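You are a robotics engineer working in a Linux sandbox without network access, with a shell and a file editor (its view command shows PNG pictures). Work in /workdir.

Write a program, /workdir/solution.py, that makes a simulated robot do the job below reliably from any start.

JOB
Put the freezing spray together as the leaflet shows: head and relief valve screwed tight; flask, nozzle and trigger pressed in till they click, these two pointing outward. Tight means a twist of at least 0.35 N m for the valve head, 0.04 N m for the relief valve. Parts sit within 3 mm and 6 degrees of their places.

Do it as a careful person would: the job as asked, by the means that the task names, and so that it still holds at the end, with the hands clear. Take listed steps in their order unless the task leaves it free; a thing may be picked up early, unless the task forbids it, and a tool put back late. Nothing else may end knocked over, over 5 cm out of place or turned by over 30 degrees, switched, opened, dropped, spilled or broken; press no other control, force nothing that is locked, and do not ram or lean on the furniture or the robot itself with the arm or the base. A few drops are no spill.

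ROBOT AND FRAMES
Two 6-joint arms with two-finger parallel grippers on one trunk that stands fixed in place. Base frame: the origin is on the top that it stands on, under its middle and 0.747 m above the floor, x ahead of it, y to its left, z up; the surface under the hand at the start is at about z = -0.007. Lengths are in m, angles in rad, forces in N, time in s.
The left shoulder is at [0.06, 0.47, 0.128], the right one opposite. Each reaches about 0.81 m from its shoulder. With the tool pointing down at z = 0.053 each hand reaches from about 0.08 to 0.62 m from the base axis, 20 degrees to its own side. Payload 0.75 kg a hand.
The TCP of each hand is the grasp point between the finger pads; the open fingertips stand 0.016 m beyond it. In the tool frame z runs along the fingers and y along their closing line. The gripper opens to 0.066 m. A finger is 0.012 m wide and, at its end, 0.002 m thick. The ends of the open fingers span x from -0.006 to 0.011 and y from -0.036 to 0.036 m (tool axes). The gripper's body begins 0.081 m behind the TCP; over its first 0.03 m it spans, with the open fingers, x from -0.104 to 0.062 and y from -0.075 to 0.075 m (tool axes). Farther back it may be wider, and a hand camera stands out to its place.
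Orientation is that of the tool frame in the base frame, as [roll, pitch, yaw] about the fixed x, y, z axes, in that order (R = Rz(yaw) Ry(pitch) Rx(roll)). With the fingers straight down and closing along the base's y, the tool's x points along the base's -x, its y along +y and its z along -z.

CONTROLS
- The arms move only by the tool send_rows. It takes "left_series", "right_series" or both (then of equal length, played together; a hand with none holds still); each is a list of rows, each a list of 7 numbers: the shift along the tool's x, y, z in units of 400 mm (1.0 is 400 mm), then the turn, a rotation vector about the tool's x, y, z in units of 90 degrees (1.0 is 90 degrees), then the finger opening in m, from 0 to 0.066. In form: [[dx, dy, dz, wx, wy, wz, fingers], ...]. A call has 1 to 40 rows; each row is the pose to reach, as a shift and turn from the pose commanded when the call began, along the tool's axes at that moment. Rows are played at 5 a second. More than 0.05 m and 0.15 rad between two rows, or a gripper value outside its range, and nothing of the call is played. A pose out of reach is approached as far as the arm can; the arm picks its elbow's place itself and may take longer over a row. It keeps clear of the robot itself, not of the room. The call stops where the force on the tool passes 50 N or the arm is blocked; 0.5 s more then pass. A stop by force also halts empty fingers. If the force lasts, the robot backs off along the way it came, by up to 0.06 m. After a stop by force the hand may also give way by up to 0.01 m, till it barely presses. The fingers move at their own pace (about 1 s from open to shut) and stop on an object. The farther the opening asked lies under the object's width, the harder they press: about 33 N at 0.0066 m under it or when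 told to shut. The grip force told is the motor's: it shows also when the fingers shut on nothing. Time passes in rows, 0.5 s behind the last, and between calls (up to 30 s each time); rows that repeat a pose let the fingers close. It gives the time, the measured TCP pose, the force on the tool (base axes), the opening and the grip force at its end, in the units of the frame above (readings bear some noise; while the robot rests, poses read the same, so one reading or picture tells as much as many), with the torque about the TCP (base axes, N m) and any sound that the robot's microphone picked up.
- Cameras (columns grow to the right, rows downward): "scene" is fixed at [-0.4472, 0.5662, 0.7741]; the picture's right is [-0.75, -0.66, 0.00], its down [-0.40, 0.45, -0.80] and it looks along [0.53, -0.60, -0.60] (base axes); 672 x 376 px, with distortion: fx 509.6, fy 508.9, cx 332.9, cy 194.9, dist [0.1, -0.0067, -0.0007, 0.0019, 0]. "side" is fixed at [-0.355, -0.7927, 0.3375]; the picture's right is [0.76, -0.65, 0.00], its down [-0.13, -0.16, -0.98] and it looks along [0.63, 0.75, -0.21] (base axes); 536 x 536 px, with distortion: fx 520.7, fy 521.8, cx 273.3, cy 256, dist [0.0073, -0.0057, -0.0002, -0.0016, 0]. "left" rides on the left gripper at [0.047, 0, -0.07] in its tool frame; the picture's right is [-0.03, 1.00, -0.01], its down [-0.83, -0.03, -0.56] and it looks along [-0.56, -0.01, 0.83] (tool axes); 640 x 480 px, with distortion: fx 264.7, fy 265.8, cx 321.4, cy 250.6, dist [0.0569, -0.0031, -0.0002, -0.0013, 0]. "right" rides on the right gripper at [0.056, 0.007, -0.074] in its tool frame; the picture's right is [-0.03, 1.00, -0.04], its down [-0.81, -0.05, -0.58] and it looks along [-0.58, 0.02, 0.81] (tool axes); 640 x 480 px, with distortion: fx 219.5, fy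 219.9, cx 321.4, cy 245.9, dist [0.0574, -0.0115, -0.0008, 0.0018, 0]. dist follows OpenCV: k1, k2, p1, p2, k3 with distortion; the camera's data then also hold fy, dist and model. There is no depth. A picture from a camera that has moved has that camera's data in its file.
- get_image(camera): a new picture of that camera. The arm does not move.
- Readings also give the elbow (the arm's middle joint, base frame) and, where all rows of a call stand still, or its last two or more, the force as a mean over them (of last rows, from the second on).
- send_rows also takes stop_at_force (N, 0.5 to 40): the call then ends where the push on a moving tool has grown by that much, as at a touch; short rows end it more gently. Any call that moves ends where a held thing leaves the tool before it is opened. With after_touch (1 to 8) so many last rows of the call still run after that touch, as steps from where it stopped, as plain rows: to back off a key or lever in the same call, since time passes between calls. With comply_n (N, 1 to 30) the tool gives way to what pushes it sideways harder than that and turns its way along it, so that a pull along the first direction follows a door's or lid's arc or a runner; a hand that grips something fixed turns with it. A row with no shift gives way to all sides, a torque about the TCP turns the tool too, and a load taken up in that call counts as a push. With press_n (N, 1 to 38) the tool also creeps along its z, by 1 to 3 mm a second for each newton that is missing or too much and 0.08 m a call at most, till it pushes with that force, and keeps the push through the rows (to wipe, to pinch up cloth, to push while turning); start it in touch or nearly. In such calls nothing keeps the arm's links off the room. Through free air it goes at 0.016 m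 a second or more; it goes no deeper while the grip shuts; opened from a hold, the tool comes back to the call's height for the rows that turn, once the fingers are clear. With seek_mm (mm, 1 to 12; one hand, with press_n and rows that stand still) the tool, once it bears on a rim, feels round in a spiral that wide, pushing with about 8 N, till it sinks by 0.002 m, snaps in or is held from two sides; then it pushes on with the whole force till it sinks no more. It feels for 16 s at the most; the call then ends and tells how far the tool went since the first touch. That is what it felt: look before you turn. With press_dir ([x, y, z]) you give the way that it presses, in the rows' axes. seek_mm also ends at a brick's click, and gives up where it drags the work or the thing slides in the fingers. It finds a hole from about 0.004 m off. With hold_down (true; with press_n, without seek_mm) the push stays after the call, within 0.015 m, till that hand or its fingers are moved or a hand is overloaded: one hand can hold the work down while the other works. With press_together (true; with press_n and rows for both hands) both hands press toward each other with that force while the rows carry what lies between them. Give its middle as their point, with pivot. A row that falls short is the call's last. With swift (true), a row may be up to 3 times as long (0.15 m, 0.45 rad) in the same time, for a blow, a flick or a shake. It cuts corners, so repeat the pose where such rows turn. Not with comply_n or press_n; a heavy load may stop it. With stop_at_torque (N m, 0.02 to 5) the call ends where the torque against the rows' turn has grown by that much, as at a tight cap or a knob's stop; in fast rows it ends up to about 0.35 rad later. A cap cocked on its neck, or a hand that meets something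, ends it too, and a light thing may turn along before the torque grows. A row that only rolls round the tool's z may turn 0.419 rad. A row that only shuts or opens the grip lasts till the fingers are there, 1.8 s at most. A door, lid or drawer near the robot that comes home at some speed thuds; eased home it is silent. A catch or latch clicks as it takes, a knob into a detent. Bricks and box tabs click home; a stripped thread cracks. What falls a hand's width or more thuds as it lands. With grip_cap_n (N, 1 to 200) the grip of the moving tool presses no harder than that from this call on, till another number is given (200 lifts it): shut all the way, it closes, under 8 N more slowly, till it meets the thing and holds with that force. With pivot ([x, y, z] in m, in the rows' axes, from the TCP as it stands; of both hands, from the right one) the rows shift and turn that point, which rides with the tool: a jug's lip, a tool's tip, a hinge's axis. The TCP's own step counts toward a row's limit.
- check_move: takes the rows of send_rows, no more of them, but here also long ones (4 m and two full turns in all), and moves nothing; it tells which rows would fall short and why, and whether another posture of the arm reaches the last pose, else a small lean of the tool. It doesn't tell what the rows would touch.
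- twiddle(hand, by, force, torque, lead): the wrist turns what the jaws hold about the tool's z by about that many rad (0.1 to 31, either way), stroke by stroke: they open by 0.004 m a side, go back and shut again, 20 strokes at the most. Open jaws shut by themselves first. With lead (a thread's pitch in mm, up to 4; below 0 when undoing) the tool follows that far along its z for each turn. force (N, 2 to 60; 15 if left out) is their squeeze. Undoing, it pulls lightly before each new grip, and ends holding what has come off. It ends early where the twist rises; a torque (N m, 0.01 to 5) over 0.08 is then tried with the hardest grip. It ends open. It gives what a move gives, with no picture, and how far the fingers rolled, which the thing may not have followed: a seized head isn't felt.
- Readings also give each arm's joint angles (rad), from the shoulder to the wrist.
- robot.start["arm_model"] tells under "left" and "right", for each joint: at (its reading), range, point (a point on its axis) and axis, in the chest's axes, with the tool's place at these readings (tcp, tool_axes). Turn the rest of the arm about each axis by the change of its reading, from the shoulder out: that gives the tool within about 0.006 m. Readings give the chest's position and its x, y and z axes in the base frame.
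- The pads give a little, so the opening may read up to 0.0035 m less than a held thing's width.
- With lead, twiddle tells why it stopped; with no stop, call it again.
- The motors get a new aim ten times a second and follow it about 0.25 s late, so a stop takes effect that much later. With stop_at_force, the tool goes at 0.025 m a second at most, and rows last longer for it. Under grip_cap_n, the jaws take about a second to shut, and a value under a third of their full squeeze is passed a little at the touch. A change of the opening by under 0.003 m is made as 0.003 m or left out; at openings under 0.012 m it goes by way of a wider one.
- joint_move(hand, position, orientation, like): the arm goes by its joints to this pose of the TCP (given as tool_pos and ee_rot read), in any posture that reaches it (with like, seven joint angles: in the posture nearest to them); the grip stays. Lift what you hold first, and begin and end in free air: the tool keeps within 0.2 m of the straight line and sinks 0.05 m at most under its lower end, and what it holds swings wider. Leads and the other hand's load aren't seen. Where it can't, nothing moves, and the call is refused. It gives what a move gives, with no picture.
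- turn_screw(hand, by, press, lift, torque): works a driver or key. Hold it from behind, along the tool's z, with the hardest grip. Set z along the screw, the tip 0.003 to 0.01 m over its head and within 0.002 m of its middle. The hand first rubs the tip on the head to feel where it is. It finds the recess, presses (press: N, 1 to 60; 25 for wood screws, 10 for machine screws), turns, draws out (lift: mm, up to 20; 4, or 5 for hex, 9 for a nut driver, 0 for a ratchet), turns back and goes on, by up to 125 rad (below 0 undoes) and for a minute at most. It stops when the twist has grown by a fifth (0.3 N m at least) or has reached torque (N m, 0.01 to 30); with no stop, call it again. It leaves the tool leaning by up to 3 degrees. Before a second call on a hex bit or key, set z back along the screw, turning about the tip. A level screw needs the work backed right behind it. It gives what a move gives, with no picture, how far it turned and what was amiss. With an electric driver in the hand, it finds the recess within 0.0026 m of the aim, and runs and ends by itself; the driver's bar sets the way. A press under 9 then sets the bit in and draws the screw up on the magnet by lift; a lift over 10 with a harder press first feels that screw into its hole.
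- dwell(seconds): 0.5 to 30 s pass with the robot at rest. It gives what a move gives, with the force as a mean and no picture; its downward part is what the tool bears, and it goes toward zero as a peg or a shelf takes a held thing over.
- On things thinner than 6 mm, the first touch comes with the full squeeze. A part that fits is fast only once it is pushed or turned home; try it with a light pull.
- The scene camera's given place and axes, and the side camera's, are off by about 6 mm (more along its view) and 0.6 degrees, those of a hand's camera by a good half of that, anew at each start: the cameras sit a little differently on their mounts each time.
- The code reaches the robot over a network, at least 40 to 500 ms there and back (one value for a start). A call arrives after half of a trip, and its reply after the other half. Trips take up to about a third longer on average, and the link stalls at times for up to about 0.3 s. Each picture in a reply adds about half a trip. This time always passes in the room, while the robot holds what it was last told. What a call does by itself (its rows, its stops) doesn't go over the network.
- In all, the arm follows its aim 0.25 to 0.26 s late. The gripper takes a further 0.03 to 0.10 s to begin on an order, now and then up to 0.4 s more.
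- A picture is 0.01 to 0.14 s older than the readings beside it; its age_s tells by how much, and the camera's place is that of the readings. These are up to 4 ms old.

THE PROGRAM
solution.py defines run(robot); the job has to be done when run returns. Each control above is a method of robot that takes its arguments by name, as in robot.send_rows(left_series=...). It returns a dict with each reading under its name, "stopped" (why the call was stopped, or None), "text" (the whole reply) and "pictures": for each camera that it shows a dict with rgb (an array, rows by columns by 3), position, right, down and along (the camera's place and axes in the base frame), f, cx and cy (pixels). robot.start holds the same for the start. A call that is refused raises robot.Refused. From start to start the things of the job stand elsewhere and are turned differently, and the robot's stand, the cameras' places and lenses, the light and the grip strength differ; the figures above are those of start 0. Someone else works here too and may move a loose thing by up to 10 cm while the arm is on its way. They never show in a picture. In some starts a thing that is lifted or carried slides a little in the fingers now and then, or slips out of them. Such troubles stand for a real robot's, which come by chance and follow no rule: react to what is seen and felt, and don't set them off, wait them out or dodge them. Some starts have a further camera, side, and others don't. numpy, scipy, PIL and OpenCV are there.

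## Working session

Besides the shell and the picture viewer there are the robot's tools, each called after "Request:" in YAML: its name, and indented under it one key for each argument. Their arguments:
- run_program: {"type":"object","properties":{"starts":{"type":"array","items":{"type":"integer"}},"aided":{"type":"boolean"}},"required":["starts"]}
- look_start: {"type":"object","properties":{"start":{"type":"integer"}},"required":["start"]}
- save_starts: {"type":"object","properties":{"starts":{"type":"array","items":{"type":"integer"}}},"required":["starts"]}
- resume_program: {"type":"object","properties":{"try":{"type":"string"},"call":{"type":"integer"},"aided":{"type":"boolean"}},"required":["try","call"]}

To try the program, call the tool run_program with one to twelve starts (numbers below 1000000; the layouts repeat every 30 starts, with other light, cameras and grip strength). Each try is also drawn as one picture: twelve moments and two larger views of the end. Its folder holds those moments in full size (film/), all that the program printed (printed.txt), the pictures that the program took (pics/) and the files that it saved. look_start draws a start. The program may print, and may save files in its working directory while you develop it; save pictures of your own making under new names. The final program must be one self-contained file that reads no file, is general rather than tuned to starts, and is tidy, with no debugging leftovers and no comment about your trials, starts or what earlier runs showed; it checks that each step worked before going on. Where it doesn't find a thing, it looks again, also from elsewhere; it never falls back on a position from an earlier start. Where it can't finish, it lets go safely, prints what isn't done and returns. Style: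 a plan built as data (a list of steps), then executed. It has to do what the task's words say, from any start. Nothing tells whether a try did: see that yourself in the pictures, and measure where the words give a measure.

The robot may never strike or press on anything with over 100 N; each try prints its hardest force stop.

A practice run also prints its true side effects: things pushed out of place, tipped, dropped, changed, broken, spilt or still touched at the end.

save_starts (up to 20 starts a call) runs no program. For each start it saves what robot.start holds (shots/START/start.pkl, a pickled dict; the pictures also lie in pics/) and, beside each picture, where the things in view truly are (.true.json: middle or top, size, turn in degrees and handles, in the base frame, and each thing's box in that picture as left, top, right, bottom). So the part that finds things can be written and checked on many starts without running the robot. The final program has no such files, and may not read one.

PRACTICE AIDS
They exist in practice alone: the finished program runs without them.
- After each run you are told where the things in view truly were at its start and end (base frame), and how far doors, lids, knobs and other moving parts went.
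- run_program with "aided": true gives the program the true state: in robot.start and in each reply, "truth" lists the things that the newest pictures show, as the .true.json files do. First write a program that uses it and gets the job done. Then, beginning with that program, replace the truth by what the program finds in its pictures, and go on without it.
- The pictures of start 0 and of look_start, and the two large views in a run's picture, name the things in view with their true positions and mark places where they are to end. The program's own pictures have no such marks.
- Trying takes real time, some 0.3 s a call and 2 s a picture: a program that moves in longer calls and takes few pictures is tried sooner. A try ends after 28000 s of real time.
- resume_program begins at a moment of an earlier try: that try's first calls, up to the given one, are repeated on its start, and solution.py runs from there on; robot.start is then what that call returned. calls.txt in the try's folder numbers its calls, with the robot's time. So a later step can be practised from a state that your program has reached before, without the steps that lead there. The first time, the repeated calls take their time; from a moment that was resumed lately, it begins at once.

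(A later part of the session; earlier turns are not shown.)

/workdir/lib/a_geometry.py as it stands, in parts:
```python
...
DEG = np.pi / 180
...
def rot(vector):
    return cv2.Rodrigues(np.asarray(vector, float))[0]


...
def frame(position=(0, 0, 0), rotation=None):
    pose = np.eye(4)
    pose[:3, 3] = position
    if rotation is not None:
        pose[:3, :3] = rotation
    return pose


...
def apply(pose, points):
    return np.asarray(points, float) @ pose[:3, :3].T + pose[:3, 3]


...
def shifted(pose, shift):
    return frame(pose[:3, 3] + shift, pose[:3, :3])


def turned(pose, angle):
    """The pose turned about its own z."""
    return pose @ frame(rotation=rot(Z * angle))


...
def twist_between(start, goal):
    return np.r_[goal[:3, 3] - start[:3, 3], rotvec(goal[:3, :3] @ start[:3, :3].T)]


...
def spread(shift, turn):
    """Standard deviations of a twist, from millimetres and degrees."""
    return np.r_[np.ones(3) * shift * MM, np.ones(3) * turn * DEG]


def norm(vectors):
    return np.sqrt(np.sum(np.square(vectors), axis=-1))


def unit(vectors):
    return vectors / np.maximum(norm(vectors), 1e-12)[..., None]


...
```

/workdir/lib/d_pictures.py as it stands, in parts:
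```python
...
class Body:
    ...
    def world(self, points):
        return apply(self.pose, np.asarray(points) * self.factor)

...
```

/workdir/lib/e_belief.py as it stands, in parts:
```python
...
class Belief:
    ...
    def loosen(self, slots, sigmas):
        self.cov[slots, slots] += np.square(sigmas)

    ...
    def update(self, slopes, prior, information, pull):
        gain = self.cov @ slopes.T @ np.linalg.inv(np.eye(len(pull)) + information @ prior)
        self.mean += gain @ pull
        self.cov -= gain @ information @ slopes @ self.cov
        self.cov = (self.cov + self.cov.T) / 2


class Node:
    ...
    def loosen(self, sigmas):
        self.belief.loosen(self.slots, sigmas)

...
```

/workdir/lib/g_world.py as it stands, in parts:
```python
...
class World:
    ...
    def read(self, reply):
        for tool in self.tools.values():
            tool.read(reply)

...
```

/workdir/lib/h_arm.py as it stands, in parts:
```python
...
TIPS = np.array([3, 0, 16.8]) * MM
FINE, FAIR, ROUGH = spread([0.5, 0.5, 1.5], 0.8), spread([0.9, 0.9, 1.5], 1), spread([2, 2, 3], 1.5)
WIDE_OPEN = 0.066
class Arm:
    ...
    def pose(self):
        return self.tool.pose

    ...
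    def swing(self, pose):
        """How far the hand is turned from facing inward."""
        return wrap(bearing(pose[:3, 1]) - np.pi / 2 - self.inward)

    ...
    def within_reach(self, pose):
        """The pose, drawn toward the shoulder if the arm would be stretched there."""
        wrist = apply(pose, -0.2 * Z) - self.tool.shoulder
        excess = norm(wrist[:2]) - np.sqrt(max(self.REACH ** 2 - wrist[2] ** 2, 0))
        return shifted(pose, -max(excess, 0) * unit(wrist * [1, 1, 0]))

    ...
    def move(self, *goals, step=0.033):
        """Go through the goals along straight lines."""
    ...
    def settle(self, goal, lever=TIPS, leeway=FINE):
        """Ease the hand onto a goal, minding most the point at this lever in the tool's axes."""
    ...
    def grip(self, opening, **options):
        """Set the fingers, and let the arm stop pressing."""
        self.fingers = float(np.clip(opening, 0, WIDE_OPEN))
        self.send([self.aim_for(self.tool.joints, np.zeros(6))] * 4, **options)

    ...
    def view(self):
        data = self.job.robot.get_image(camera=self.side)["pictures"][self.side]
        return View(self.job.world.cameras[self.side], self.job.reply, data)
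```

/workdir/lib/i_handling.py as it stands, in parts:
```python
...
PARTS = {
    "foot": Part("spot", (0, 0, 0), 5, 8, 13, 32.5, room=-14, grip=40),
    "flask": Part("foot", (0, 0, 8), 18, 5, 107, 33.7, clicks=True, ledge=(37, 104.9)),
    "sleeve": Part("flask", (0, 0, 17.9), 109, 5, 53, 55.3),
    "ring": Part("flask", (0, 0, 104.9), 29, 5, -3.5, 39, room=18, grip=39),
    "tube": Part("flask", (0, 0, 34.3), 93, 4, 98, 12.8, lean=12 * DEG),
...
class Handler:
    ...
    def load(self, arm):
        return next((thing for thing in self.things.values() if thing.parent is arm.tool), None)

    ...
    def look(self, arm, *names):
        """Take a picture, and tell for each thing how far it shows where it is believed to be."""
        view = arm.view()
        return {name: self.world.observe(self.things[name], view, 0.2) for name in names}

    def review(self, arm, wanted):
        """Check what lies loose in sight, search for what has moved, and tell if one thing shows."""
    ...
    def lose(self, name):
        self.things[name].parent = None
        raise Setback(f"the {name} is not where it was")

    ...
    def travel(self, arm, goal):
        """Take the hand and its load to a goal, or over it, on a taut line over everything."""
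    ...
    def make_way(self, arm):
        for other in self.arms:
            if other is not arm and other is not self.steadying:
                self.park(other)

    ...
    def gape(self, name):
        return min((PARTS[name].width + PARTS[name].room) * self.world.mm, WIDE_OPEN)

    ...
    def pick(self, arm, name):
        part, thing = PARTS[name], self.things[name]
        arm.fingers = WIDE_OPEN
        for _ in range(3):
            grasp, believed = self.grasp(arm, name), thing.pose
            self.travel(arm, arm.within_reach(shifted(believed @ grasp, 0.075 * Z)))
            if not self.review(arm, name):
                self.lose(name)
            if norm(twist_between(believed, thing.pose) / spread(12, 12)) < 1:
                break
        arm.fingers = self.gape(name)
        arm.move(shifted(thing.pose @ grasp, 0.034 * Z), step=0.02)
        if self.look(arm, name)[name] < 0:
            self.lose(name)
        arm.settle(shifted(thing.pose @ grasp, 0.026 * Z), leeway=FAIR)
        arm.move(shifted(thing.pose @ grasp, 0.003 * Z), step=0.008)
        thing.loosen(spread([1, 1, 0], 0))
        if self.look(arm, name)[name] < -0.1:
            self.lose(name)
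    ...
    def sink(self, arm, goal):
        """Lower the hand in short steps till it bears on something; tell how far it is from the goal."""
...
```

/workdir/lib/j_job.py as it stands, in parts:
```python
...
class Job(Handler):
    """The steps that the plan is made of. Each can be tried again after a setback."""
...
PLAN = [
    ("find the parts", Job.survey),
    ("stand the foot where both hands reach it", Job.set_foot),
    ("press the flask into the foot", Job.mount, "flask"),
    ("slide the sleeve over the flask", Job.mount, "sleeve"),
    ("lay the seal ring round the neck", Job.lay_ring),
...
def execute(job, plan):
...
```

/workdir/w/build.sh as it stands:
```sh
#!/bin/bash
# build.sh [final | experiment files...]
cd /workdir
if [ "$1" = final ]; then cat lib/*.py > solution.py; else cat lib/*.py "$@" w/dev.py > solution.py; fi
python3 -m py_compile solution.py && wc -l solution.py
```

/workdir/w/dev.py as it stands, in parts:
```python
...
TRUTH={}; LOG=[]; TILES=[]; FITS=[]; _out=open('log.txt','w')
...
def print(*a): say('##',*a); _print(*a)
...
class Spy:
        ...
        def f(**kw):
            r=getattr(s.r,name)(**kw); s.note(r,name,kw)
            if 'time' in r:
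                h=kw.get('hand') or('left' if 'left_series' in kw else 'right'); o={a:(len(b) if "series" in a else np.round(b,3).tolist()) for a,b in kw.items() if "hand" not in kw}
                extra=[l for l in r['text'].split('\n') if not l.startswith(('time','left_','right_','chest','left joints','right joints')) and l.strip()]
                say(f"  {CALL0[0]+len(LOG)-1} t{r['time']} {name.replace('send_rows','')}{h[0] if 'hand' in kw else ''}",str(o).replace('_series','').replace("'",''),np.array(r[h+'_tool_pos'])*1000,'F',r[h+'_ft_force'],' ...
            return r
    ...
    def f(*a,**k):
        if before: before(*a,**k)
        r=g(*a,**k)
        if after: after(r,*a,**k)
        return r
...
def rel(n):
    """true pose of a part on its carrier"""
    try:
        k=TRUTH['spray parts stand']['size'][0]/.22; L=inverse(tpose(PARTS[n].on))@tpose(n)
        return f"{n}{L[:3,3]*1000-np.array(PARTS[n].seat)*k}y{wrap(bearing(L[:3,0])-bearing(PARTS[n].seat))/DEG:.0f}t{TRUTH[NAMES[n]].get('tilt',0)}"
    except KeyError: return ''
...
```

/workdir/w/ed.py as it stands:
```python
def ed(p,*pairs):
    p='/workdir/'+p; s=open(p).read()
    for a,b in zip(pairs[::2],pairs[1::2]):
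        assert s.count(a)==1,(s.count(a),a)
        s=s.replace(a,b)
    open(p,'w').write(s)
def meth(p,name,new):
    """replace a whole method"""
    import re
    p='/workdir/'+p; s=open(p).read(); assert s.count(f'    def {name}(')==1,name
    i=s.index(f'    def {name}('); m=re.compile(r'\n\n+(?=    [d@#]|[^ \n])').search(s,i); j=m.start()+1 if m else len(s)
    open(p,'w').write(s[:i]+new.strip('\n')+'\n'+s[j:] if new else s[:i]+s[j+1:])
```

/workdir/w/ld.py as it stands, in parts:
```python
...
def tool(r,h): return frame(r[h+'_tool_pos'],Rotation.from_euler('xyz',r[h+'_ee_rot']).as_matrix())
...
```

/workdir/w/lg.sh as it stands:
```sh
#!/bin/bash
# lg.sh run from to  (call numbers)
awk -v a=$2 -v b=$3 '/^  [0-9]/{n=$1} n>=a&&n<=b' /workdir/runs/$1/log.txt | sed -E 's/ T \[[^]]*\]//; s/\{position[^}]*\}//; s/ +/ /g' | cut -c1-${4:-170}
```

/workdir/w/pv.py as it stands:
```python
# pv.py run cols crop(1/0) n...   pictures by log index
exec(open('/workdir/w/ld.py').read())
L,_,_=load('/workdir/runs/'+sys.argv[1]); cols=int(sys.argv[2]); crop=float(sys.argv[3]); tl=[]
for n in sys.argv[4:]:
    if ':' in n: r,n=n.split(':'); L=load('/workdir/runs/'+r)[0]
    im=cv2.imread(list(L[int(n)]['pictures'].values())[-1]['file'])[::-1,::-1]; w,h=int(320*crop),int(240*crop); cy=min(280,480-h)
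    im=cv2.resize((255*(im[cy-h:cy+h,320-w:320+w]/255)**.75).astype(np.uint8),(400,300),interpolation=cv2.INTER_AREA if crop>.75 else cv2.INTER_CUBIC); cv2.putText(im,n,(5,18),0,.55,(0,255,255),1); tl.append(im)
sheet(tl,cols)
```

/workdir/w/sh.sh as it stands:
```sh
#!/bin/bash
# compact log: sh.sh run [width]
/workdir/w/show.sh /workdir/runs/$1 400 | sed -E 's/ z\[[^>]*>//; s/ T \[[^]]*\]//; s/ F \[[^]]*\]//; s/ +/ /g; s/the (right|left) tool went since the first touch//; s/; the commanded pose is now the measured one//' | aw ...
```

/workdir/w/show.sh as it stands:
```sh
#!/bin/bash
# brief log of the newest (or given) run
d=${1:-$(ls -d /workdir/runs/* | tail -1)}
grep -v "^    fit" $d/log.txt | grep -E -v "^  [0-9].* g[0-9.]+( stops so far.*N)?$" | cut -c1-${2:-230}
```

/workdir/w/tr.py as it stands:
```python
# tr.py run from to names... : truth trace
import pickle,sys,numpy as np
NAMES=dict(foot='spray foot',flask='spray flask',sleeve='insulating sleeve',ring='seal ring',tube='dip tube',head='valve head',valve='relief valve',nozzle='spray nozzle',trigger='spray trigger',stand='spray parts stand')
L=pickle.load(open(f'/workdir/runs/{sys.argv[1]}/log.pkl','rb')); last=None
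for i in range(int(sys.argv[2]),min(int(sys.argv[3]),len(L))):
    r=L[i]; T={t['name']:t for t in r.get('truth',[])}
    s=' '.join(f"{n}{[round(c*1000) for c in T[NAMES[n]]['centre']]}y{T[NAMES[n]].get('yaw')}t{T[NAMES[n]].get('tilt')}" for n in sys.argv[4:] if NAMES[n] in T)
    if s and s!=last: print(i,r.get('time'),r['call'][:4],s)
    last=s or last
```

View /workdir/w/a.png

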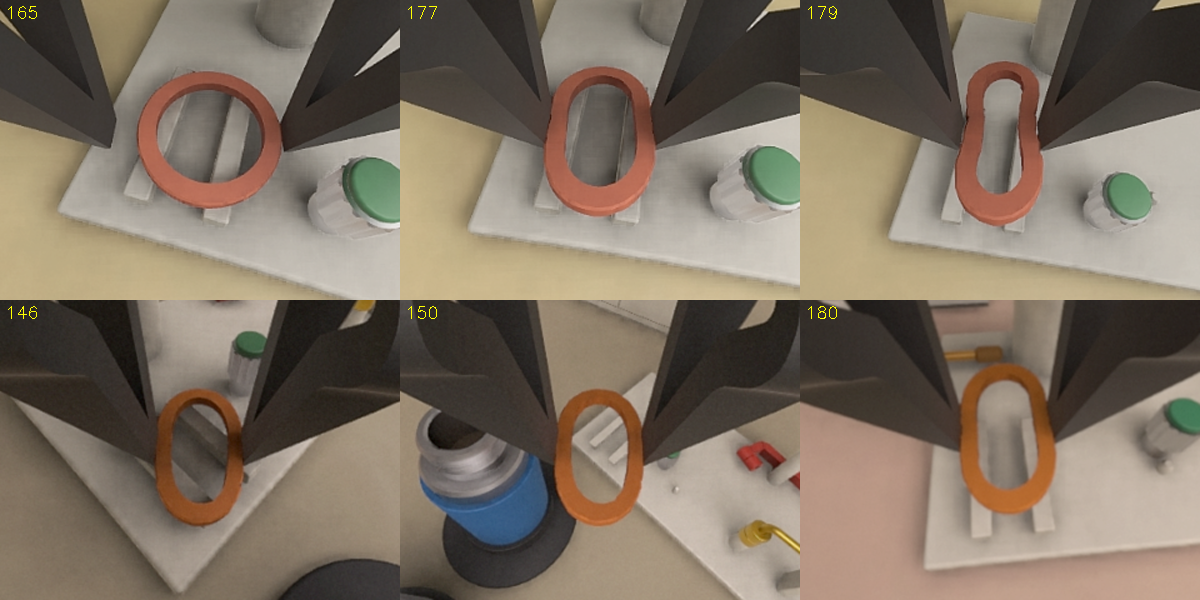

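```bash
cd /workdir && export OMP_NUM_THREADS=1 OPENBLAS_NUM_THREADS=1; cat > w/rel.py <<'E'
# rel.py runs : ring state around each release over the neck
import pickle,numpy as np,sys
np.set_printoptions(precision=0,suppress=True,linewidth=200)
for run in sys.argv[1:]:
    L=pickle.load(open(f'/workdir/runs/{run}/log.pkl','rb')); T={}; prev=None; print(run)
    for i,r in enumerate(L):
        T.update({t['name']:t for t in r.get('truth',[])})
        if 'time' not in r or r['call']!='send_rows' or 'seal ring' not in T or 'spray flask' not in T: continue
        h='left' if 'left_series' in r['kw'] else 'right'; f=T['spray flask']; o=np.r_[f['centre'][:2],f['foot_top_z'][1]]; t=T['seal ring']
        c=np.array(t['corners']); n=np.cross(c[2]-c[0],c[3]-c[1]); tilt=np.degrees(np.arccos(abs(n[2])/np.linalg.norm(n)))
        cur=(i,(t['centre']-o)*1000,round(tilt),round(r[h+'_opening']*1000,1))
        if prev and np.linalg.norm(prev[1])<15 and prev[3]<46 and cur[3]>prev[3]+2.5: print('  ',*prev,'->',*cur)
        prev=cur
E
python3 w/rel.py 057_start16 057_start17 057_start20 057_start22 054_start19 054_start26 054_start7 056_start7 043_start6 043_start29 043_start28 042_start1 038_start0 038_start1 038_start7
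```

```text
057_start16
   155 [1. 0. 4.] 1 29.2 -> 156 [1. 0. 2.] 2 53.0
   196 [-2.  0.  3.] 5 29.2 -> 197 [-1.  0.  2.] 4 53.4
   241 [ 0. -1.  4.] 2 29.2 -> 242 [ 1. -1.  0.] 4 53.4
057_start17
   196 [0. 1. 7.] 2 29.1 -> 197 [  0.  -2. -20.] 0 57.1
057_start20
   196 [0. 0. 9.] 3 30.2 -> 197 [  0.  -1. -19.] 4 55.1
057_start22
   231 [-2.  1. 10.] 5 30.4 -> 232 [-3. -3.  2.] 14 55.5
054_start19
054_start26
054_start7
   180 [ 0.  6. -1.] 8 30.1 -> 181 [ 7. 29. 15.] 11 64.5
056_start7
   169 [-2.  0. -9.] 27 4.0 -> 170 [-2.  0. -9.] 27 65.7
043_start6
   183 [-2.  1. 10.] 4 37.0 -> 185 [-2.  1. 10.] 2 66.0
   196 [0. 1. 4.] 0 37.0 -> 197 [ -2.   0. -19.] 4 42.0
043_start29
   218 [ 0.  0. 12.] 2 36.7 -> 220 [ 0.  0. 12.] 2 65.9
   239 [-1.  0.  3.] 4 36.7 -> 240 [ 0.  0. -8.] 16 42.5
   240 [ 0.  0. -8.] 16 42.5 -> 241 [ 1. -1. -8.] 15 46.4
043_start28
   170 [ 0. -2. 10.] 2 35.5 -> 172 [ 0. -2.  9.] 5 65.9
   187 [ 0. -1.  3.] 2 35.5 -> 188 [-2.  0. -8.] 28 40.7
   188 [-2.  0. -8.] 28 40.7 -> 189 [-2.  0. -8.] 28 45.9
   190 [-2.  0. -8.] 28 45.9 -> 191 [-2.  0. -8.] 28 65.9
042_start1
   19 [-1.  0.  9.] 3 38.0 -> 21 [-1.  0.  9.] 3 66.0
   31 [-2.  1.  3.] 3 38.0 -> 32 [-2.  0. -3.] 2 41.9
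   32 [-2.  0. -3.] 2 41.9 -> 33 [-2.  0. -3.] 0 46.9
038_start0
   128 [1. 0. 5.] 12 38.0 -> 129 [1. 0. 0.] 14 43.2
   129 [1. 0. 0.] 14 43.2 -> 130 [ 1.  0. -1.] 14 48.0
038_start1
   169 [3. 0. 2.] 21 37.0 -> 170 [ 2.  0. -8.] 27 41.9
   170 [ 2.  0. -8.] 27 41.9 -> 171 [ 2.  0. -8.] 27 46.9
   204 [ 2.  0. -8.] 27 37.0 -> 205 [ 2.  0. -8.] 27 66.0
   233 [  0.   0. -10.] 22 36.0 -> 234 [  0.   0. -10.] 22 66.0
038_start7
   158 [0. 0. 2.] 3 36.0 -> 159 [-1.  1. -7.] 14 40.9
   159 [-1.  1. -7.] 14 40.9 -> 160 [-1.  2. -7.] 14 45.0
```

```bash
cd /workdir && export OMP_NUM_THREADS=1 OPENBLAS_NUM_THREADS=1; w/lg.sh 057_start16 155 170 100 | grep -v "fit.*[^g] sup"; python3 w/tr.py 057_start16 154 170 ring flask | cut -c1-120;  python3 w/tr.py 057_start16 196 205 ring | cut -c1-120; python3 w/pv.py 057_start16 3 0.8 158 199 244
```

```text
 155 t242.6 {right: 2} [125.1 -6.9 146. ] F [-1.8, -7.8, 1.0] op29.2 g0.2
 156 t244.2 {right: 4} [125.1 -7.3 145.9] F [-1.1, -7.8, -4.5] op53.0 g0.0
 157 t245.5 {right: 3} [125.5 -6.3 158. ] F [0.3, -3.8, -7.1] op53.0 g0.0
 158 t249.0 {right: 14} [112.6 -96.9 172.4] F [2.0, 18.4, 4.1] op53.0 g0.1
 159 t250.4 {right: 4} [112.5 -97. 172.2] F [1.1, 5.9, 2.7] op66.0 g0.1
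 161 t253.7 {right: 10} [154. -92.8 174.8] F [-3.7, -11.9, -2.6] op66.0 g0.1
 fit 162r ring sup0.00 seen0.38 len103 m0.0 [0. 0. 0. 0. 0. 0.]
 163 t257.1 {right: 10} [ 87. -90.1 173.2] F [2.4, 17.0, 2.0] op66.0 g0.0
 fit 164r ring sup0.00 seen0.38 len103 m0.0 [0. 0. 0. 0. 0. 0.]
seen ring[0. 0. 0.]t0 / ring[ 92.7 -16.8 -108.4]y97t0 {'ring'}
search ring 1 False [115.2 -2.1 101.6] -151 <ring [0.085, -0.093, 0.002] yNone tNone z0.003>
true
## Setback (lay the seal ring round the neck): the ring is not where it was
== None recover call 165 real 400 k 0.941
 166 t259.4 {right: 4, grip_cap_n: 200} [ 87. -90.2 173.2] F [-0.7, 5.5, 2.0] op66.0 g0.0
 167 t261.3 {right: 6} [ 87.1 -90.3 181.4] F [-0.7, 0.7, -8.8] op66.0 g0.0
 168 t262.8 {right: 4} [ 87.1 -90.3 181.5] F [-1.4, 3.7, 2.2] op66.0 g0.1
search ring 1 False [ 0. 0. 98.7] 120 <ring [0.085, -0.093, 0.002] yNone tNone z0.003>
search ring 1 True [ 88.6 -91.9 -2. ] 0 <ring [0.085, -0.093, 0.002] yNone tNone z0.003>
== 4 lay_ring call 169 real 405 k 0.941
 170 t266.8 {right: 10} [ 99.1 -95.8 93.3] F [0.5, 2.0, 7.4] op66.0 g0.0
 fit 171r ring sup0.99 seen1.00 len361 m0.9 [-0.7 0.1 0.3 -0. -0.3 0. ]
154 241.6 send ring[114, -2, 133]yNonetNone flask[113, -3, 68]y-97.0t0
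155 242.6 send ring[114, -3, 132]yNonetNone flask[113, -3, 68]y-97.0t0
156 244.2 send ring[114, -3, 130]yNonetNone flask[113, -3, 68]y-97.0t0
157 245.5 send ring[114, -2, 142]yNonetNone flask[113, -3, 68]y-97.0t0
158 249.0 send ring[101, -94, 156]yNonetNone flask[113, -3, 68]y-97.0t0
159 250.4 send ring[85, -93, 2]yNonetNone flask[113, -3, 68]y-97.0t0
196 303.9 send ring[111, -3, 131]yNonetNone
197 305.4 send ring[112, -3, 130]yNonetNone
198 306.6 send ring[112, -3, 140]yNonetNone
199 310.9 send ring[101, -96, 157]yNonetNone
200 312.4 send ring[118, -97, 2]yNonetNoneTraceback (most recent call last):
  File "/workdir/w/pv.py", line 6, in <module>
    im=cv2.imread(list(L[int(n)]['pictures'].values())[-1]['file'])[::-1,::-1]; w,h=int(320*crop),int(240*crop); cy=min(280,480-h)
                  ~~~~~~~~~~~~~~~~~~~~~~~~~~~~~~~~~~~~^^^^
IndexError: list index out of range
```

View /workdir/w/a.png

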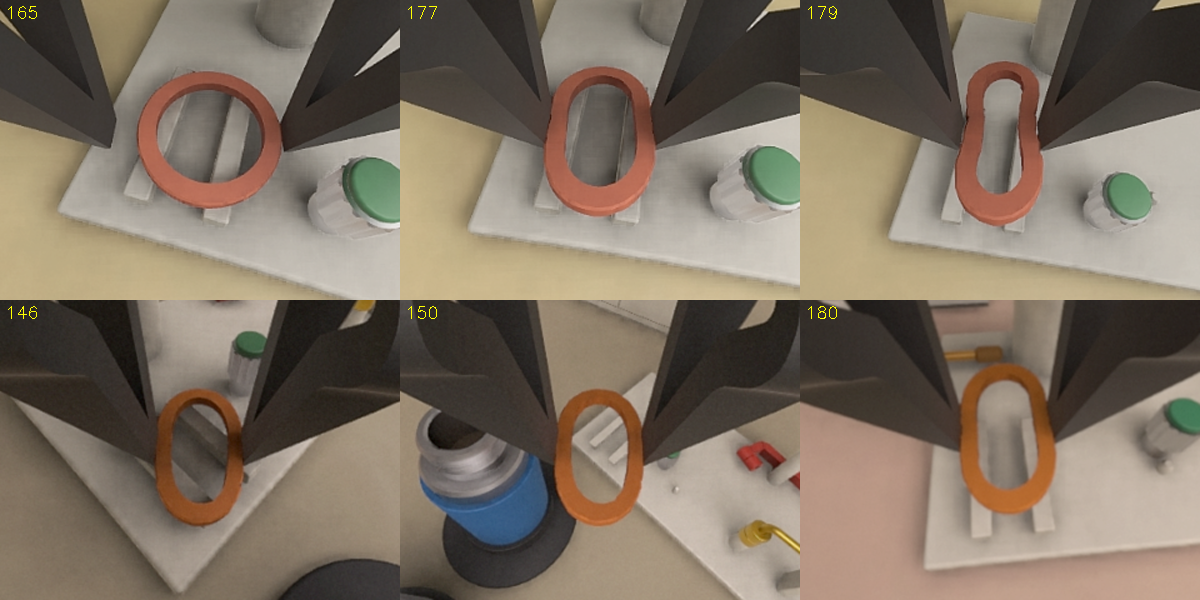

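```bash
cd /workdir && export OMP_NUM_THREADS=1 OPENBLAS_NUM_THREADS=1; cat > w/rc.py <<'E'
# rc.py run calls... ring corners in the tool frame
import pickle,numpy as np,sys
from scipy.spatial.transform import Rotation as R
np.set_printoptions(precision=0,suppress=True,linewidth=200)
L=pickle.load(open(f'/workdir/runs/{sys.argv[1]}/log.pkl','rb'))
for i in map(int,sys.argv[2:]):
    r=L[i]; t=[t for t in r['truth'] if t['name']=='seal ring']
    if 'time' not in r or not t: continue
    t=t[0]; h='left' if 'left_series' in r['kw'] else 'right'
    print(i,r[h+'_opening'],r[h+'_gripper_force'],np.array(t['size'])*1000,*R.from_euler('xyz',r[h+'_ee_rot']).inv().apply(np.array(t['corners'])-r[h+'_tool_pos'])*1000)
E
python3 w/rc.py 057_start16 142 143 145 147 155 156 157 158; python3 w/rc.py 057_start22 175 176 178 231 232 233 234 235; python3 w/rc.py 057_start20 196 197; python3 - <<'E'
import pickle
L=pickle.load(open('/workdir/runs/057_start16/log.pkl','rb')); print([t for t in L[156]['truth'] if t['name']=='seal ring'], L[156]['text'][-200:])
E
```

```text
[{'name': 'seal ring', 'centre': [0.114, -0.003, 0.13], 'corners': [[0.131, -0.019, 0.131], [0.111, 0.021, 0.131], [0.097, 0.018, 0.131], [0.114, -0.027, 0.132]], 'top_z': 0.132}] ow: [0.0811, -0.2929, 0.3768]
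right joints allow a turn about the tool's z of: [1.92, -4.014]
chest position: [-0.0002, -0.0001, 0.1281]
chest axes: [[1.0, 0.0, 0.0], [0.0, 1.0, 0.0], [0.0, 0.0, 1.0]]Traceback (most recent call last):
  File "/workdir/w/rc.py", line 10, in <module>
    print(i,r[h+'_opening'],r[h+'_gripper_force'],np.array(t['size'])*1000,*R.from_euler('xyz',r[h+'_ee_rot']).inv().apply(np.array(t['corners'])-r[h+'_tool_pos'])*1000)
                                                           ~^^^^^^^^
KeyError: 'size'
Traceback (most recent call last):
  File "/workdir/w/rc.py", line 10, in <module>
    print(i,r[h+'_opening'],r[h+'_gripper_force'],np.array(t['size'])*1000,*R.from_euler('xyz',r[h+'_ee_rot']).inv().apply(np.array(t['corners'])-r[h+'_tool_pos'])*1000)
                                                           ~^^^^^^^^
KeyError: 'size'
Traceback (most recent call last):
  File "/workdir/w/rc.py", line 10, in <module>
    print(i,r[h+'_opening'],r[h+'_gripper_force'],np.array(t['size'])*1000,*R.from_euler('xyz',r[h+'_ee_rot']).inv().apply(np.array(t['corners'])-r[h+'_tool_pos'])*1000)
                                                           ~^^^^^^^^
KeyError: 'size'
```

```bash
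cd /workdir && sed -i "s/np.array(t\['size'\])\*1000,//" w/rc.py; python3 w/rc.py 057_start16 142 143 145 147 155 156 158 196 197; python3 w/rc.py 057_start22 175 176 178 231 232 233 234 235; python3 w/rc.py 057_start20 196 197
```

```text
142 0.0541 0.2 [-10.  -3.  15.] [15. 16. 12.] [ 30. -11.  11.] [ 10. -26.  14.]
143 0.0364 0.9 [-5. 11. 12.] [27.  9. 11.] [ 28. -15.  11.] [ -5. -19.  13.]
145 0.0292 0.0 [-11.   5.  14.] [34.  3. 10.] [ 34. -10.  10.] [-11. -13.  14.]
147 0.0292 0.4 [-10.   5.  14.] [34.  3. 10.] [ 34. -11.  10.] [-10. -13.  13.]
155 0.0292 0.2 [-13.  -0.  13.] [-12.  19.  12.] [33. 14. 11.] [32.  1. 11.]
156 0.053 0.0 [  0. -12.  16.] [ 0. 33. 13.] [14. 36. 12.] [ 19. -12.  14.]
158 0.053 0.1 [-10.  -9.  15.] [-9. 36. 13.] [ 4. 39. 14.] [  2. -14.  16.]
196 0.0292 0.5 [ 13. -12.  15.] [-26. -14.  14.] [-32.   4.  15.] [11.  7. 17.]
197 0.0534 0.1 [ -0. -24.  14.] [-19. -24.  13.] [-13.  22.  15.] [ 0. 22. 16.]
175 0.0375 0.1 [-20.  10.  16.] [17.  7. 12.] [ 18. -13.  11.] [-20. -16.  16.]
176 0.0304 1.3 [-25.   3.  16.] [19.  7. 11.] [ 19. -13.  11.] [-22. -15.  14.]
178 0.031 0.3 [-26.   4.  16.] [19.  8. 11.] [ 19. -12.  10.] [-21. -15.  14.]
231 0.0304 0.3 [-21.   6.  23.] [19.  3.  1.] [ 19. -10.   6.] [-22. -13.  26.]
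232 0.0555 0.2 [-14.   6.  29.] [10. 15. 22.] [ 17. -23.  17.] [ -2. -29.  22.]
233 0.0555 0.0 [-6. 14. 35.] [20. 11. 31.] [ 12. -27.  20.] [ -7. -25.  25.]
234 0.0555 0.1 [-88. -27.  48.] [-108.  -16.   61.] [-92.  12.  66.] [-68.  -1.  48.]
235 0.066 0.0 [-88. -27.  47.] [-108.  -16.   61.] [-92.  12.  66.] [-69.  -1.  48.]
196 0.0302 0.3 [-13.  15.  12.] [27. 17. 15.] [30. -1. 18.] [-14.  -4.  13.]
197 0.0551 0.1 [-10.  21.  42.] [21. 18. 43.] [ 15. -13.  44.] [-16.  -4.  39.]
```

```bash
cd /workdir && export OMP_NUM_THREADS=1 OPENBLAS_NUM_THREADS=1; python3 - <<'E'
exec(open('w/ed.py').read())
H='lib/i_handling.py'
ed(H,'''        for _ in range(3):
            grasp, believed = self.grasp(arm, name), thing.pose
            self.travel(arm, arm.within_reach(shifted(believed @ grasp, 0.075 * Z)))
            if not self.review(arm, name):
                self.lose(name)
            if norm(twist_between(believed, thing.pose) / spread(12, 12)) < 1:
                break
''','''        grasp = self.grasp(arm, name)
        for _ in range(3):
            planned = thing.pose @ grasp
            self.travel(arm, arm.within_reach(shifted(planned, 0.075 * Z)))
            if not self.review(arm, name):
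                self.lose(name)
            grasp = self.grasp(arm, name)
            if norm(twist_between(planned, thing.pose @ grasp) / spread(12, 20)) < 1:
                break
''')
E
cat > w/x2.py <<'E'

def run(robot):
    j=Job(robot); execute(j,PLAN[:1]); arm=j.worker; ring=j.things['ring']; mm=j.world.mm; j.make_way(arm)
    import dataclasses
    def tilt():
        c=np.array(TRUTH['seal ring']['corners']); n=unit(np.cross(c[2]-c[0],c[3]-c[1])); return round(np.arccos(abs(n[2]))/DEG)
    for tips,sq in((-6,34),(-6,31),(-3.5,35),(-6,36),(-6,33),(-3.5,33),(-6,31),(-6,34)):
      try:
        PARTS['ring']=dataclasses.replace(PARTS['ring'],tips=tips); arm.fingers=WIDE_OPEN
        j.travel(arm,shifted(ring.pose@j.grasp(arm,'ring'),.075*Z)); ring.loosen(spread([4,4,0],0))
        if not j.review(arm,'ring'): break
        g=j.grasp(arm,'ring'); arm.fingers=j.gape('ring'); z0=TRUTH['seal ring']['centre'][2]
        if apply(g,TIPS)[2]>-.001: break
        arm.move(shifted(ring.pose@g,.034*Z),step=.02); j.look(arm,'ring','stand'); g=j.grasp(arm,'ring')
        arm.move(shifted(ring.pose@g,.004*Z),step=.008); j.look(arm,'ring'); P=ring.pose@g; arm.settle(P,leeway=spread(.8,1)); h=(arm.pose-P)[2,3]
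        arm.grip(39.5*mm); o1=arm.tool.opening/mm; arm.move(shifted(P,.025*Z),step=.008); t1=tilt(); arm.grip(sq*mm); o2=arm.tool.opening/mm; t2=tilt(); arm.view()
        arm.move(shifted(P,.15*Z),turned(shifted(P,[0,0,.16]),0)@frame(0*Z,rot(Z*arm.swing(P)))); arm.move(shifted(P,.15*Z),shifted(P,.04*Z)); arm.settle(shifted(P,.012*Z),leeway=FAIR); t3=tilt(); z1=TRUTH['seal ring']['centre'][2]
        arm.grip(57*mm); z2=TRUTH['seal ring']['centre'][2]; t4=tilt()
        print(f'tips {tips} sq {sq}: h{h*1000:.1f} op {o1:.1f} {o2:.1f} tilt {t1} {t2} {t3} up {(z1-z0)*1000:.0f} after {(z2-z0)*1000:.0f} t{t4}',TRUTH['spray parts stand']['centre'][:2])
        arm.grip(WIDE_OPEN)
      except Setback as e: print(e); break
    arm.move(shifted(P,.008*Z),step=.008); print('plate at',tips+j.sink(arm,shifted(P,-.006*Z))*1000-6)
E
w/build.sh w/x2.py
```

```text
2122 solution.py
```

Request:
run_program:
  starts: [17,6,16,29]
  aided: true

```text
start 17: the program ran to its end; ended at 305 s after 170 calls; force stops 0; side effects: w cryo stand is still touched; w cryo seal is still touched; picture: runs/058_start17/film.png
truly, at the start (base frame, m): spray foot middle [0.164, 0.03, 0.007], turned -88.0 degrees; insulating sleeve middle [0.117, 0.318, 0.031], turned -124.0 degrees; seal ring middle [0.247, -0.117, 0.012]; dip tube middle [0.315, -0.113, 0.057], turned 87.0 degrees; spray flask middle [0.263, 0.197, 0.057], turned -85.0 degrees; valve head middle [0.168, 0.18, 0.018], turned -83.0 degrees; relief valve middle [0.252, -0.185, 0.017], turned -116.0 degrees; spray nozzle middle [0.241, -0.272, 0.042], turned -90.0 degrees; spray trigger middle [0.319, -0.245, 0.037], turned 108.0 degrees; leaflet middle [0.467, 0.094, 0.124], turned -90.0 degrees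; spray parts stand middle [0.276, -0.189, 0.046], turned -90.0 degrees
truly, at the end (base frame, m): spray foot middle [0.164, 0.03, 0.007], turned -88.0 degrees; insulating sleeve middle [0.117, 0.318, 0.031], turned -124.0 degrees; seal ring middle [0.244, -0.087, 0.022]; dip tube middle [0.314, -0.067, 0.008], turned 11.0 degrees; spray flask middle [0.263, 0.197, 0.057], turned -85.0 degrees; valve head middle [0.168, 0.18, 0.018], turned -83.0 degrees; relief valve middle [0.252, -0.188, 0.017], turned -116.0 degrees; spray nozzle middle [0.241, -0.275, 0.042], turned -90.0 degrees; spray trigger middle [0.319, -0.25, 0.035], turned 110.0 degrees; spray parts stand middle [0.276, -0.191, 0.046], turned -90.0 degrees; leaflet middle [0.467, 0.094, 0.124], turned -90.0 degrees
The spray is put together.
tips -6 sq 34: h-0.5 op 39.4 32.4 tilt 4 4 1 up 13 after 0 t5 [0.276, -0.189]
tips -6 sq 31: h-0.8 op 39.4 29.3 tilt 4 2 1 up 14 after 0 t1 [0.276, -0.189]
tips -3.5 sq 35: h0.0 op 39.4 33.3 tilt 5 2 1 up 13 after 0 t1 [0.276, -0.189]
tips -6 sq 36: h-0.5 op 39.4 34.3 tilt 1 0 1 up 11 after 0 t1 [0.276, -0.191]
tips -6 sq 33: h-0.1 op 39.4 33.5 tilt 0 0 3 up 12 after 0 t1 [0.276, -0.191]
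tips -3.5 sq 33: h0.3 op 39.4 33.3 tilt 4 3 1 up 11 after 2 t2 [0.276, -0.191]
plate at -9.602587938745746
171 calls, 501 s, cpu 52 s

start 6: the program ran to its end; ended at 196 s after 86 calls; force stops 0; side effects: w cryo stand is still touched; w cryo seal is still touched; picture: runs/058_start6/film.png
truly, at the start (base frame, m): spray foot middle [0.174, 0.056, 0.005], turned -72.0 degrees; insulating sleeve middle [0.115, 0.31, 0.029], turned -75.0 degrees; seal ring middle [0.16, -0.087, 0.01]; dip tube middle [0.237, -0.098, 0.055], turned -101.0 degrees; spray flask middle [0.251, 0.245, 0.054], turned -90.0 degrees; valve head middle [-0.011, 0.148, 0.016], turned -59.0 degrees; relief valve middle [0.176, -0.172, 0.015], turned 176.0 degrees; spray nozzle middle [0.192, -0.239, 0.039], turned -78.0 degrees; spray trigger middle [0.254, -0.199, 0.035], turned 102.0 degrees; leaflet middle [0.43, -0.018, 0.129], turned -92.0 degrees; spray parts stand middle [0.209, -0.153, 0.043], turned -78.0 degrees
truly, at the end (base frame, m): spray foot middle [0.174, 0.056, 0.005], turned -72.0 degrees; insulating sleeve middle [0.115, 0.31, 0.029], turned -75.0 degrees; seal ring middle [0.16, -0.103, 0.006]; dip tube middle [0.237, -0.098, 0.055], turned -101.0 degrees; spray flask middle [0.251, 0.245, 0.054], turned -90.0 degrees; valve head middle [-0.011, 0.148, 0.016], turned -59.0 degrees; relief valve middle [0.176, -0.172, 0.015], turned 176.0 degrees; spray nozzle middle [0.192, -0.239, 0.039], turned -78.0 degrees; spray trigger middle [0.255, -0.2, 0.035], turned 102.0 degrees; spray parts stand middle [0.209, -0.153, 0.043], turned -78.0 degrees; leaflet middle [0.43, -0.018, 0.129], turned -92.0 degrees
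The spray is put together.
tips -6 sq 34: h-0.4 op 39.6 34.0 tilt 0 0 1 up 12 after 0 t0 [0.209, -0.153]
tips -6 sq 31: h0.6 op 39.2 32.1 tilt 2 2 2 up 11 after 0 t0 [0.209, -0.153]
tips -3.5 sq 35: h0.8 op 39.4 35.2 tilt 0 1 1 up 11 after 2 t1 [0.209, -0.153]
plate at -9.132299643989779
87 calls, 341 s, cpu 57 s

start 16: the program ran to its end; ended at 134 s after 68 calls; force stops 0; side effects: w cryo stand is still touched; picture: runs/058_start16/film.png
truly, at the start (base frame, m): spray foot middle [0.129, 0.107, 0.012], turned -91.0 degrees; insulating sleeve middle [0.2, 0.383, 0.036], turned -99.0 degrees; seal ring middle [0.202, -0.045, 0.017]; dip tube middle [0.261, -0.09, 0.061], turned 94.0 degrees; spray flask middle [0.142, 0.234, 0.06], turned -97.0 degrees; valve head middle [0.036, 0.316, 0.023], turned -33.0 degrees; relief valve middle [0.199, -0.095, 0.022], turned -95.0 degrees; spray nozzle middle [0.16, -0.194, 0.046], turned -105.0 degrees; spray trigger middle [0.242, -0.188, 0.041], turned 97.0 degrees; leaflet middle [0.477, 0.17, 0.14], turned -90.0 degrees; spray parts stand middle [0.212, -0.126, 0.049], turned -105.0 degrees
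truly, at the end (base frame, m): spray foot middle [0.129, 0.107, 0.012], turned -91.0 degrees; insulating sleeve middle [0.2, 0.383, 0.036], turned -99.0 degrees; seal ring middle [0.207, -0.035, 0.016]; dip tube middle [0.261, -0.09, 0.061], turned 94.0 degrees; spray flask middle [0.142, 0.234, 0.06], turned -97.0 degrees; valve head middle [0.036, 0.316, 0.023], turned -33.0 degrees; relief valve middle [0.2, -0.095, 0.022], turned -95.0 degrees; spray nozzle middle [0.16, -0.194, 0.046], turned -105.0 degrees; spray trigger middle [0.24, -0.188, 0.014], turned 145.0 degrees; spray parts stand middle [0.212, -0.126, 0.049], turned -105.0 degrees; leaflet middle [0.477, 0.17, 0.14], turned -90.0 degrees
The spray is put together.
tips -6 sq 34: h0.5 op 39.4 34.3 tilt 4 1 2 up 13 after 0 t1 [0.212, -0.126]
tips -6 sq 31: h-0.2 op 39.4 31.5 tilt 1 1 1 up 13 after 4 t0 [0.212, -0.126]
plate at -3.8980439565154406
69 calls, 247 s, cpu 52 s

start 29: the program ran to its end; ended at 282 s after 155 calls; force stops 0; side effects: w cryo seal is still touched; picture: runs/058_start29/film.png
truly, at the start (base frame, m): spray foot middle [0.046, 0.102, 0.006], turned -100.0 degrees; insulating sleeve middle [0.006, 0.313, 0.03], turned -120.0 degrees; seal ring middle [0.087, -0.122, 0.011]; dip tube middle [0.158, -0.147, 0.057], turned -85.0 degrees; spray flask middle [0.223, 0.218, 0.056], turned -88.0 degrees; valve head middle [0.256, 0.325, 0.017], turned -40.0 degrees; relief valve middle [0.066, -0.205, 0.016], turned -88.0 degrees; spray nozzle middle [0.093, -0.283, 0.041], turned -86.0 degrees; spray trigger middle [0.171, -0.272, 0.036], turned 85.0 degrees; leaflet middle [0.415, 0.048, 0.12], turned -91.0 degrees; spray parts stand middle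 [0.122, -0.199, 0.044], turned -86.0 degrees; drying beads tub middle [0.349, -0.614, 0.038], turned -74.0 degrees
truly, at the end (base frame, m): spray foot middle [0.046, 0.102, 0.006], turned -100.0 degrees; insulating sleeve middle [0.006, 0.313, 0.03], turned -120.0 degrees; seal ring middle [0.08, -0.11, 0.016]; dip tube middle [0.158, -0.147, 0.057], turned -85.0 degrees; spray flask middle [0.223, 0.218, 0.056], turned -88.0 degrees; valve head middle [0.256, 0.325, 0.017], turned -40.0 degrees; relief valve middle [0.066, -0.205, 0.016], turned -87.0 degrees; spray nozzle middle [0.093, -0.283, 0.041], turned -86.0 degrees; spray trigger middle [0.171, -0.272, 0.036], turned 85.0 degrees; spray parts stand middle [0.122, -0.199, 0.044], turned -86.0 degrees; leaflet middle [0.415, 0.048, 0.12], turned -91.0 degrees
The spray is put together.
tips -6 sq 34: h-0.1 op 39.6 33.7 tilt 55 57 38 up 13 after 0 t4 [0.122, -0.199]
tips -6 sq 31: h-0.8 op 39.6 29.8 tilt 11 11 12 up 13 after 0 t0 [0.122, -0.199]
tips -3.5 sq 35: h-0.7 op 39.6 34.4 tilt 2 3 2 up 13 after 0 t0 [0.122, -0.199]
tips -6 sq 36: h0.3 op 39.6 35.6 tilt 4 2 3 up 11 after 0 t0 [0.122, -0.199]
tips -6 sq 33: h-0.6 op 39.6 32.6 tilt 3 4 5 up 12 after 0 t0 [0.122, -0.199]
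tips -3.5 sq 33: h0.8 op 39.6 32.6 tilt 3 1 1 up 11 after 4 t8 [0.122, -0.199]
plate at -8.36054845806958
156 calls, 462 s, cpu 57 s
```

```bash
cd /workdir && export OMP_NUM_THREADS=1 OPENBLAS_NUM_THREADS=1
w/sh.sh 057_start20 150 | tail -42
```

```text
3 7 -2 3 5 4 5 4 3 5 2 4 7 24 2 21 
== 10 face call 488 real 1749 k 0.960
search head 1 True [124.3 -0.9 107.1] 69 <head [0.123, 0.001, 0.133] y69.0 t0
17 
search head 1 True [123. 0.2 107.3] 10 <head [0.122, 0.002, 0.133] y9.0 t0
== 11 mount trigger call 505 real 1863 k 0.960
in hand trigger swing 0 [ 0.5 -0. 5.3] [2. 0.2] op -1.4
sink left 1.0 False
sink left 0.1 False
 565 t805.6 {right: 3} [114.3 -9.1 184.7] op0.0 g24.0 heard: snap
seen trigger[-0.2 0. -0.1]t0 / trigger[-0.1 -0.7 0.4]y-10t0 
== 12 mount nozzle call 571 real 2097 k 0.961
in hand nozzle swing 2 [-0.3 -0. -0.3] [ 0.4 -0.6] op -0.9
sink left 3.1 False
 604 t856.4 {right: 3} [139.7 -6.4 185.6] op4.3 g31.0 heard: snap
seen nozzle[ 0.1 -0.1 -0.3]t0 / nozzle[ 0.8 -0.4 -0.8]y1t3 
== 13 snug call 610 real 2244 k 0.961
-2 39 69 
true flask[0. 0. 0.3]y-61t0 sleeve[-0.3 -1. -0.2]y48t0 ring[ 2.9 -0.8 -1.4]y165t0 tube[-1. 0.3 -0.1]y-150t0 head[ 0. 0. -1.2]y173t0 valve[0. 0. 0.8]y-
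== 14 finish call 624 real 2327 k 0.961
seen head[-0. 0.3 -0.9]t1 / head[ 0. 0. -1.2]y173t0 valve[0. 0.1 0.2]t0 / valve[0. 0. 0.8]y-67t0 trigger[-0.1 -0. -0.3]t1 / trigger[ 0. -0.3 0.4]y-10t
true flask[0. 0. 0.3]y-61t0 sleeve[-0.3 -1. -0.2]y48t0 ring[ 2.9 -0.8 -1.4]y165t0 tube[-1. 0.3 -0.1]y-150t0 head[ 0. 0. -1.2]y173t0 valve[0. 0. 0.8]y-
## Setback (clear the hands and check the spray): not seen in place: trigger, nozzle
== None recover call 642 real 2426 k 0.961
== 14 finish call 642 real 2426 k 0.961
seen head[-0.1 0.4 -1. ]t1 / head[ 0. 0. -1.2]y173t0 valve[0. 0.1 0.2]t0 / valve[0. 0. 0.8]y-67t0 trigger[-0.1 -0. -0.4]t1 / trigger[ 0. -0.3 0.4]y-10
true flask[0. 0. 0.3]y-61t0 sleeve[-0.3 -1. -0.2]y48t0 ring[ 2.9 -0.8 -1.4]y165t0 tube[-1. 0.3 -0.1]y-150t0 head[ 0. 0. -1.2]y173t0 valve[0. 0. 0.8]y-
## Setback (clear the hands and check the spray): not seen in place: trigger
== None recover call 647 real 2438 k 0.961
== 14 finish call 647 real 2438 k 0.961
seen head[-0.1 0.4 -1. ]t1 / head[ 0. 0. -1.2]y173t0 valve[0. 0.1 0.2]t0 / valve[0. 0. 0.8]y-67t0 trigger[-0.1 0. -0.4]t0 / trigger[ 0. -0.3 0.4]y-10t
true flask[0. 0. 0.3]y-61t0 sleeve[-0.3 -1. -0.2]y48t0 ring[ 2.9 -0.8 -1.4]y165t0 tube[-1. 0.3 -0.1]y-150t0 head[ 0. 0. -1.2]y173t0 valve[0. 0. 0.8]y-
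## Setback (clear the hands and check the spray): not seen in place: trigger
== None recover call 650 real 2445 k 0.961
== 14 finish call 650 real 2445 k 0.961
seen head[-0.1 0.3 -1. ]t1 / head[ 0. 0. -1.2]y173t0 valve[0.1 0.1 0.2]t0 / valve[0. 0. 0.8]y-67t0 trigger[-0.1 0. -0.4]t0 / trigger[ 0. -0.3 0.4]y-10
true flask[0. 0. 0.3]y-61t0 sleeve[-0.3 -1. -0.2]y48t0 ring[ 2.9 -0.8 -1.4]y165t0 tube[-1. 0.3 -0.1]y-150t0 head[ 0. 0. -1.2]y173t0 valve[0. 0. 0.8]y-
## Setback (clear the hands and check the spray): not seen in place: trigger
== None recover call 653 real 2453 k 0.961
== None give_up call 653 real 2453 k 0.961
## Not done: clear the hands and check the spray
## 654 calls, 2453 s, cpu 123 s
```

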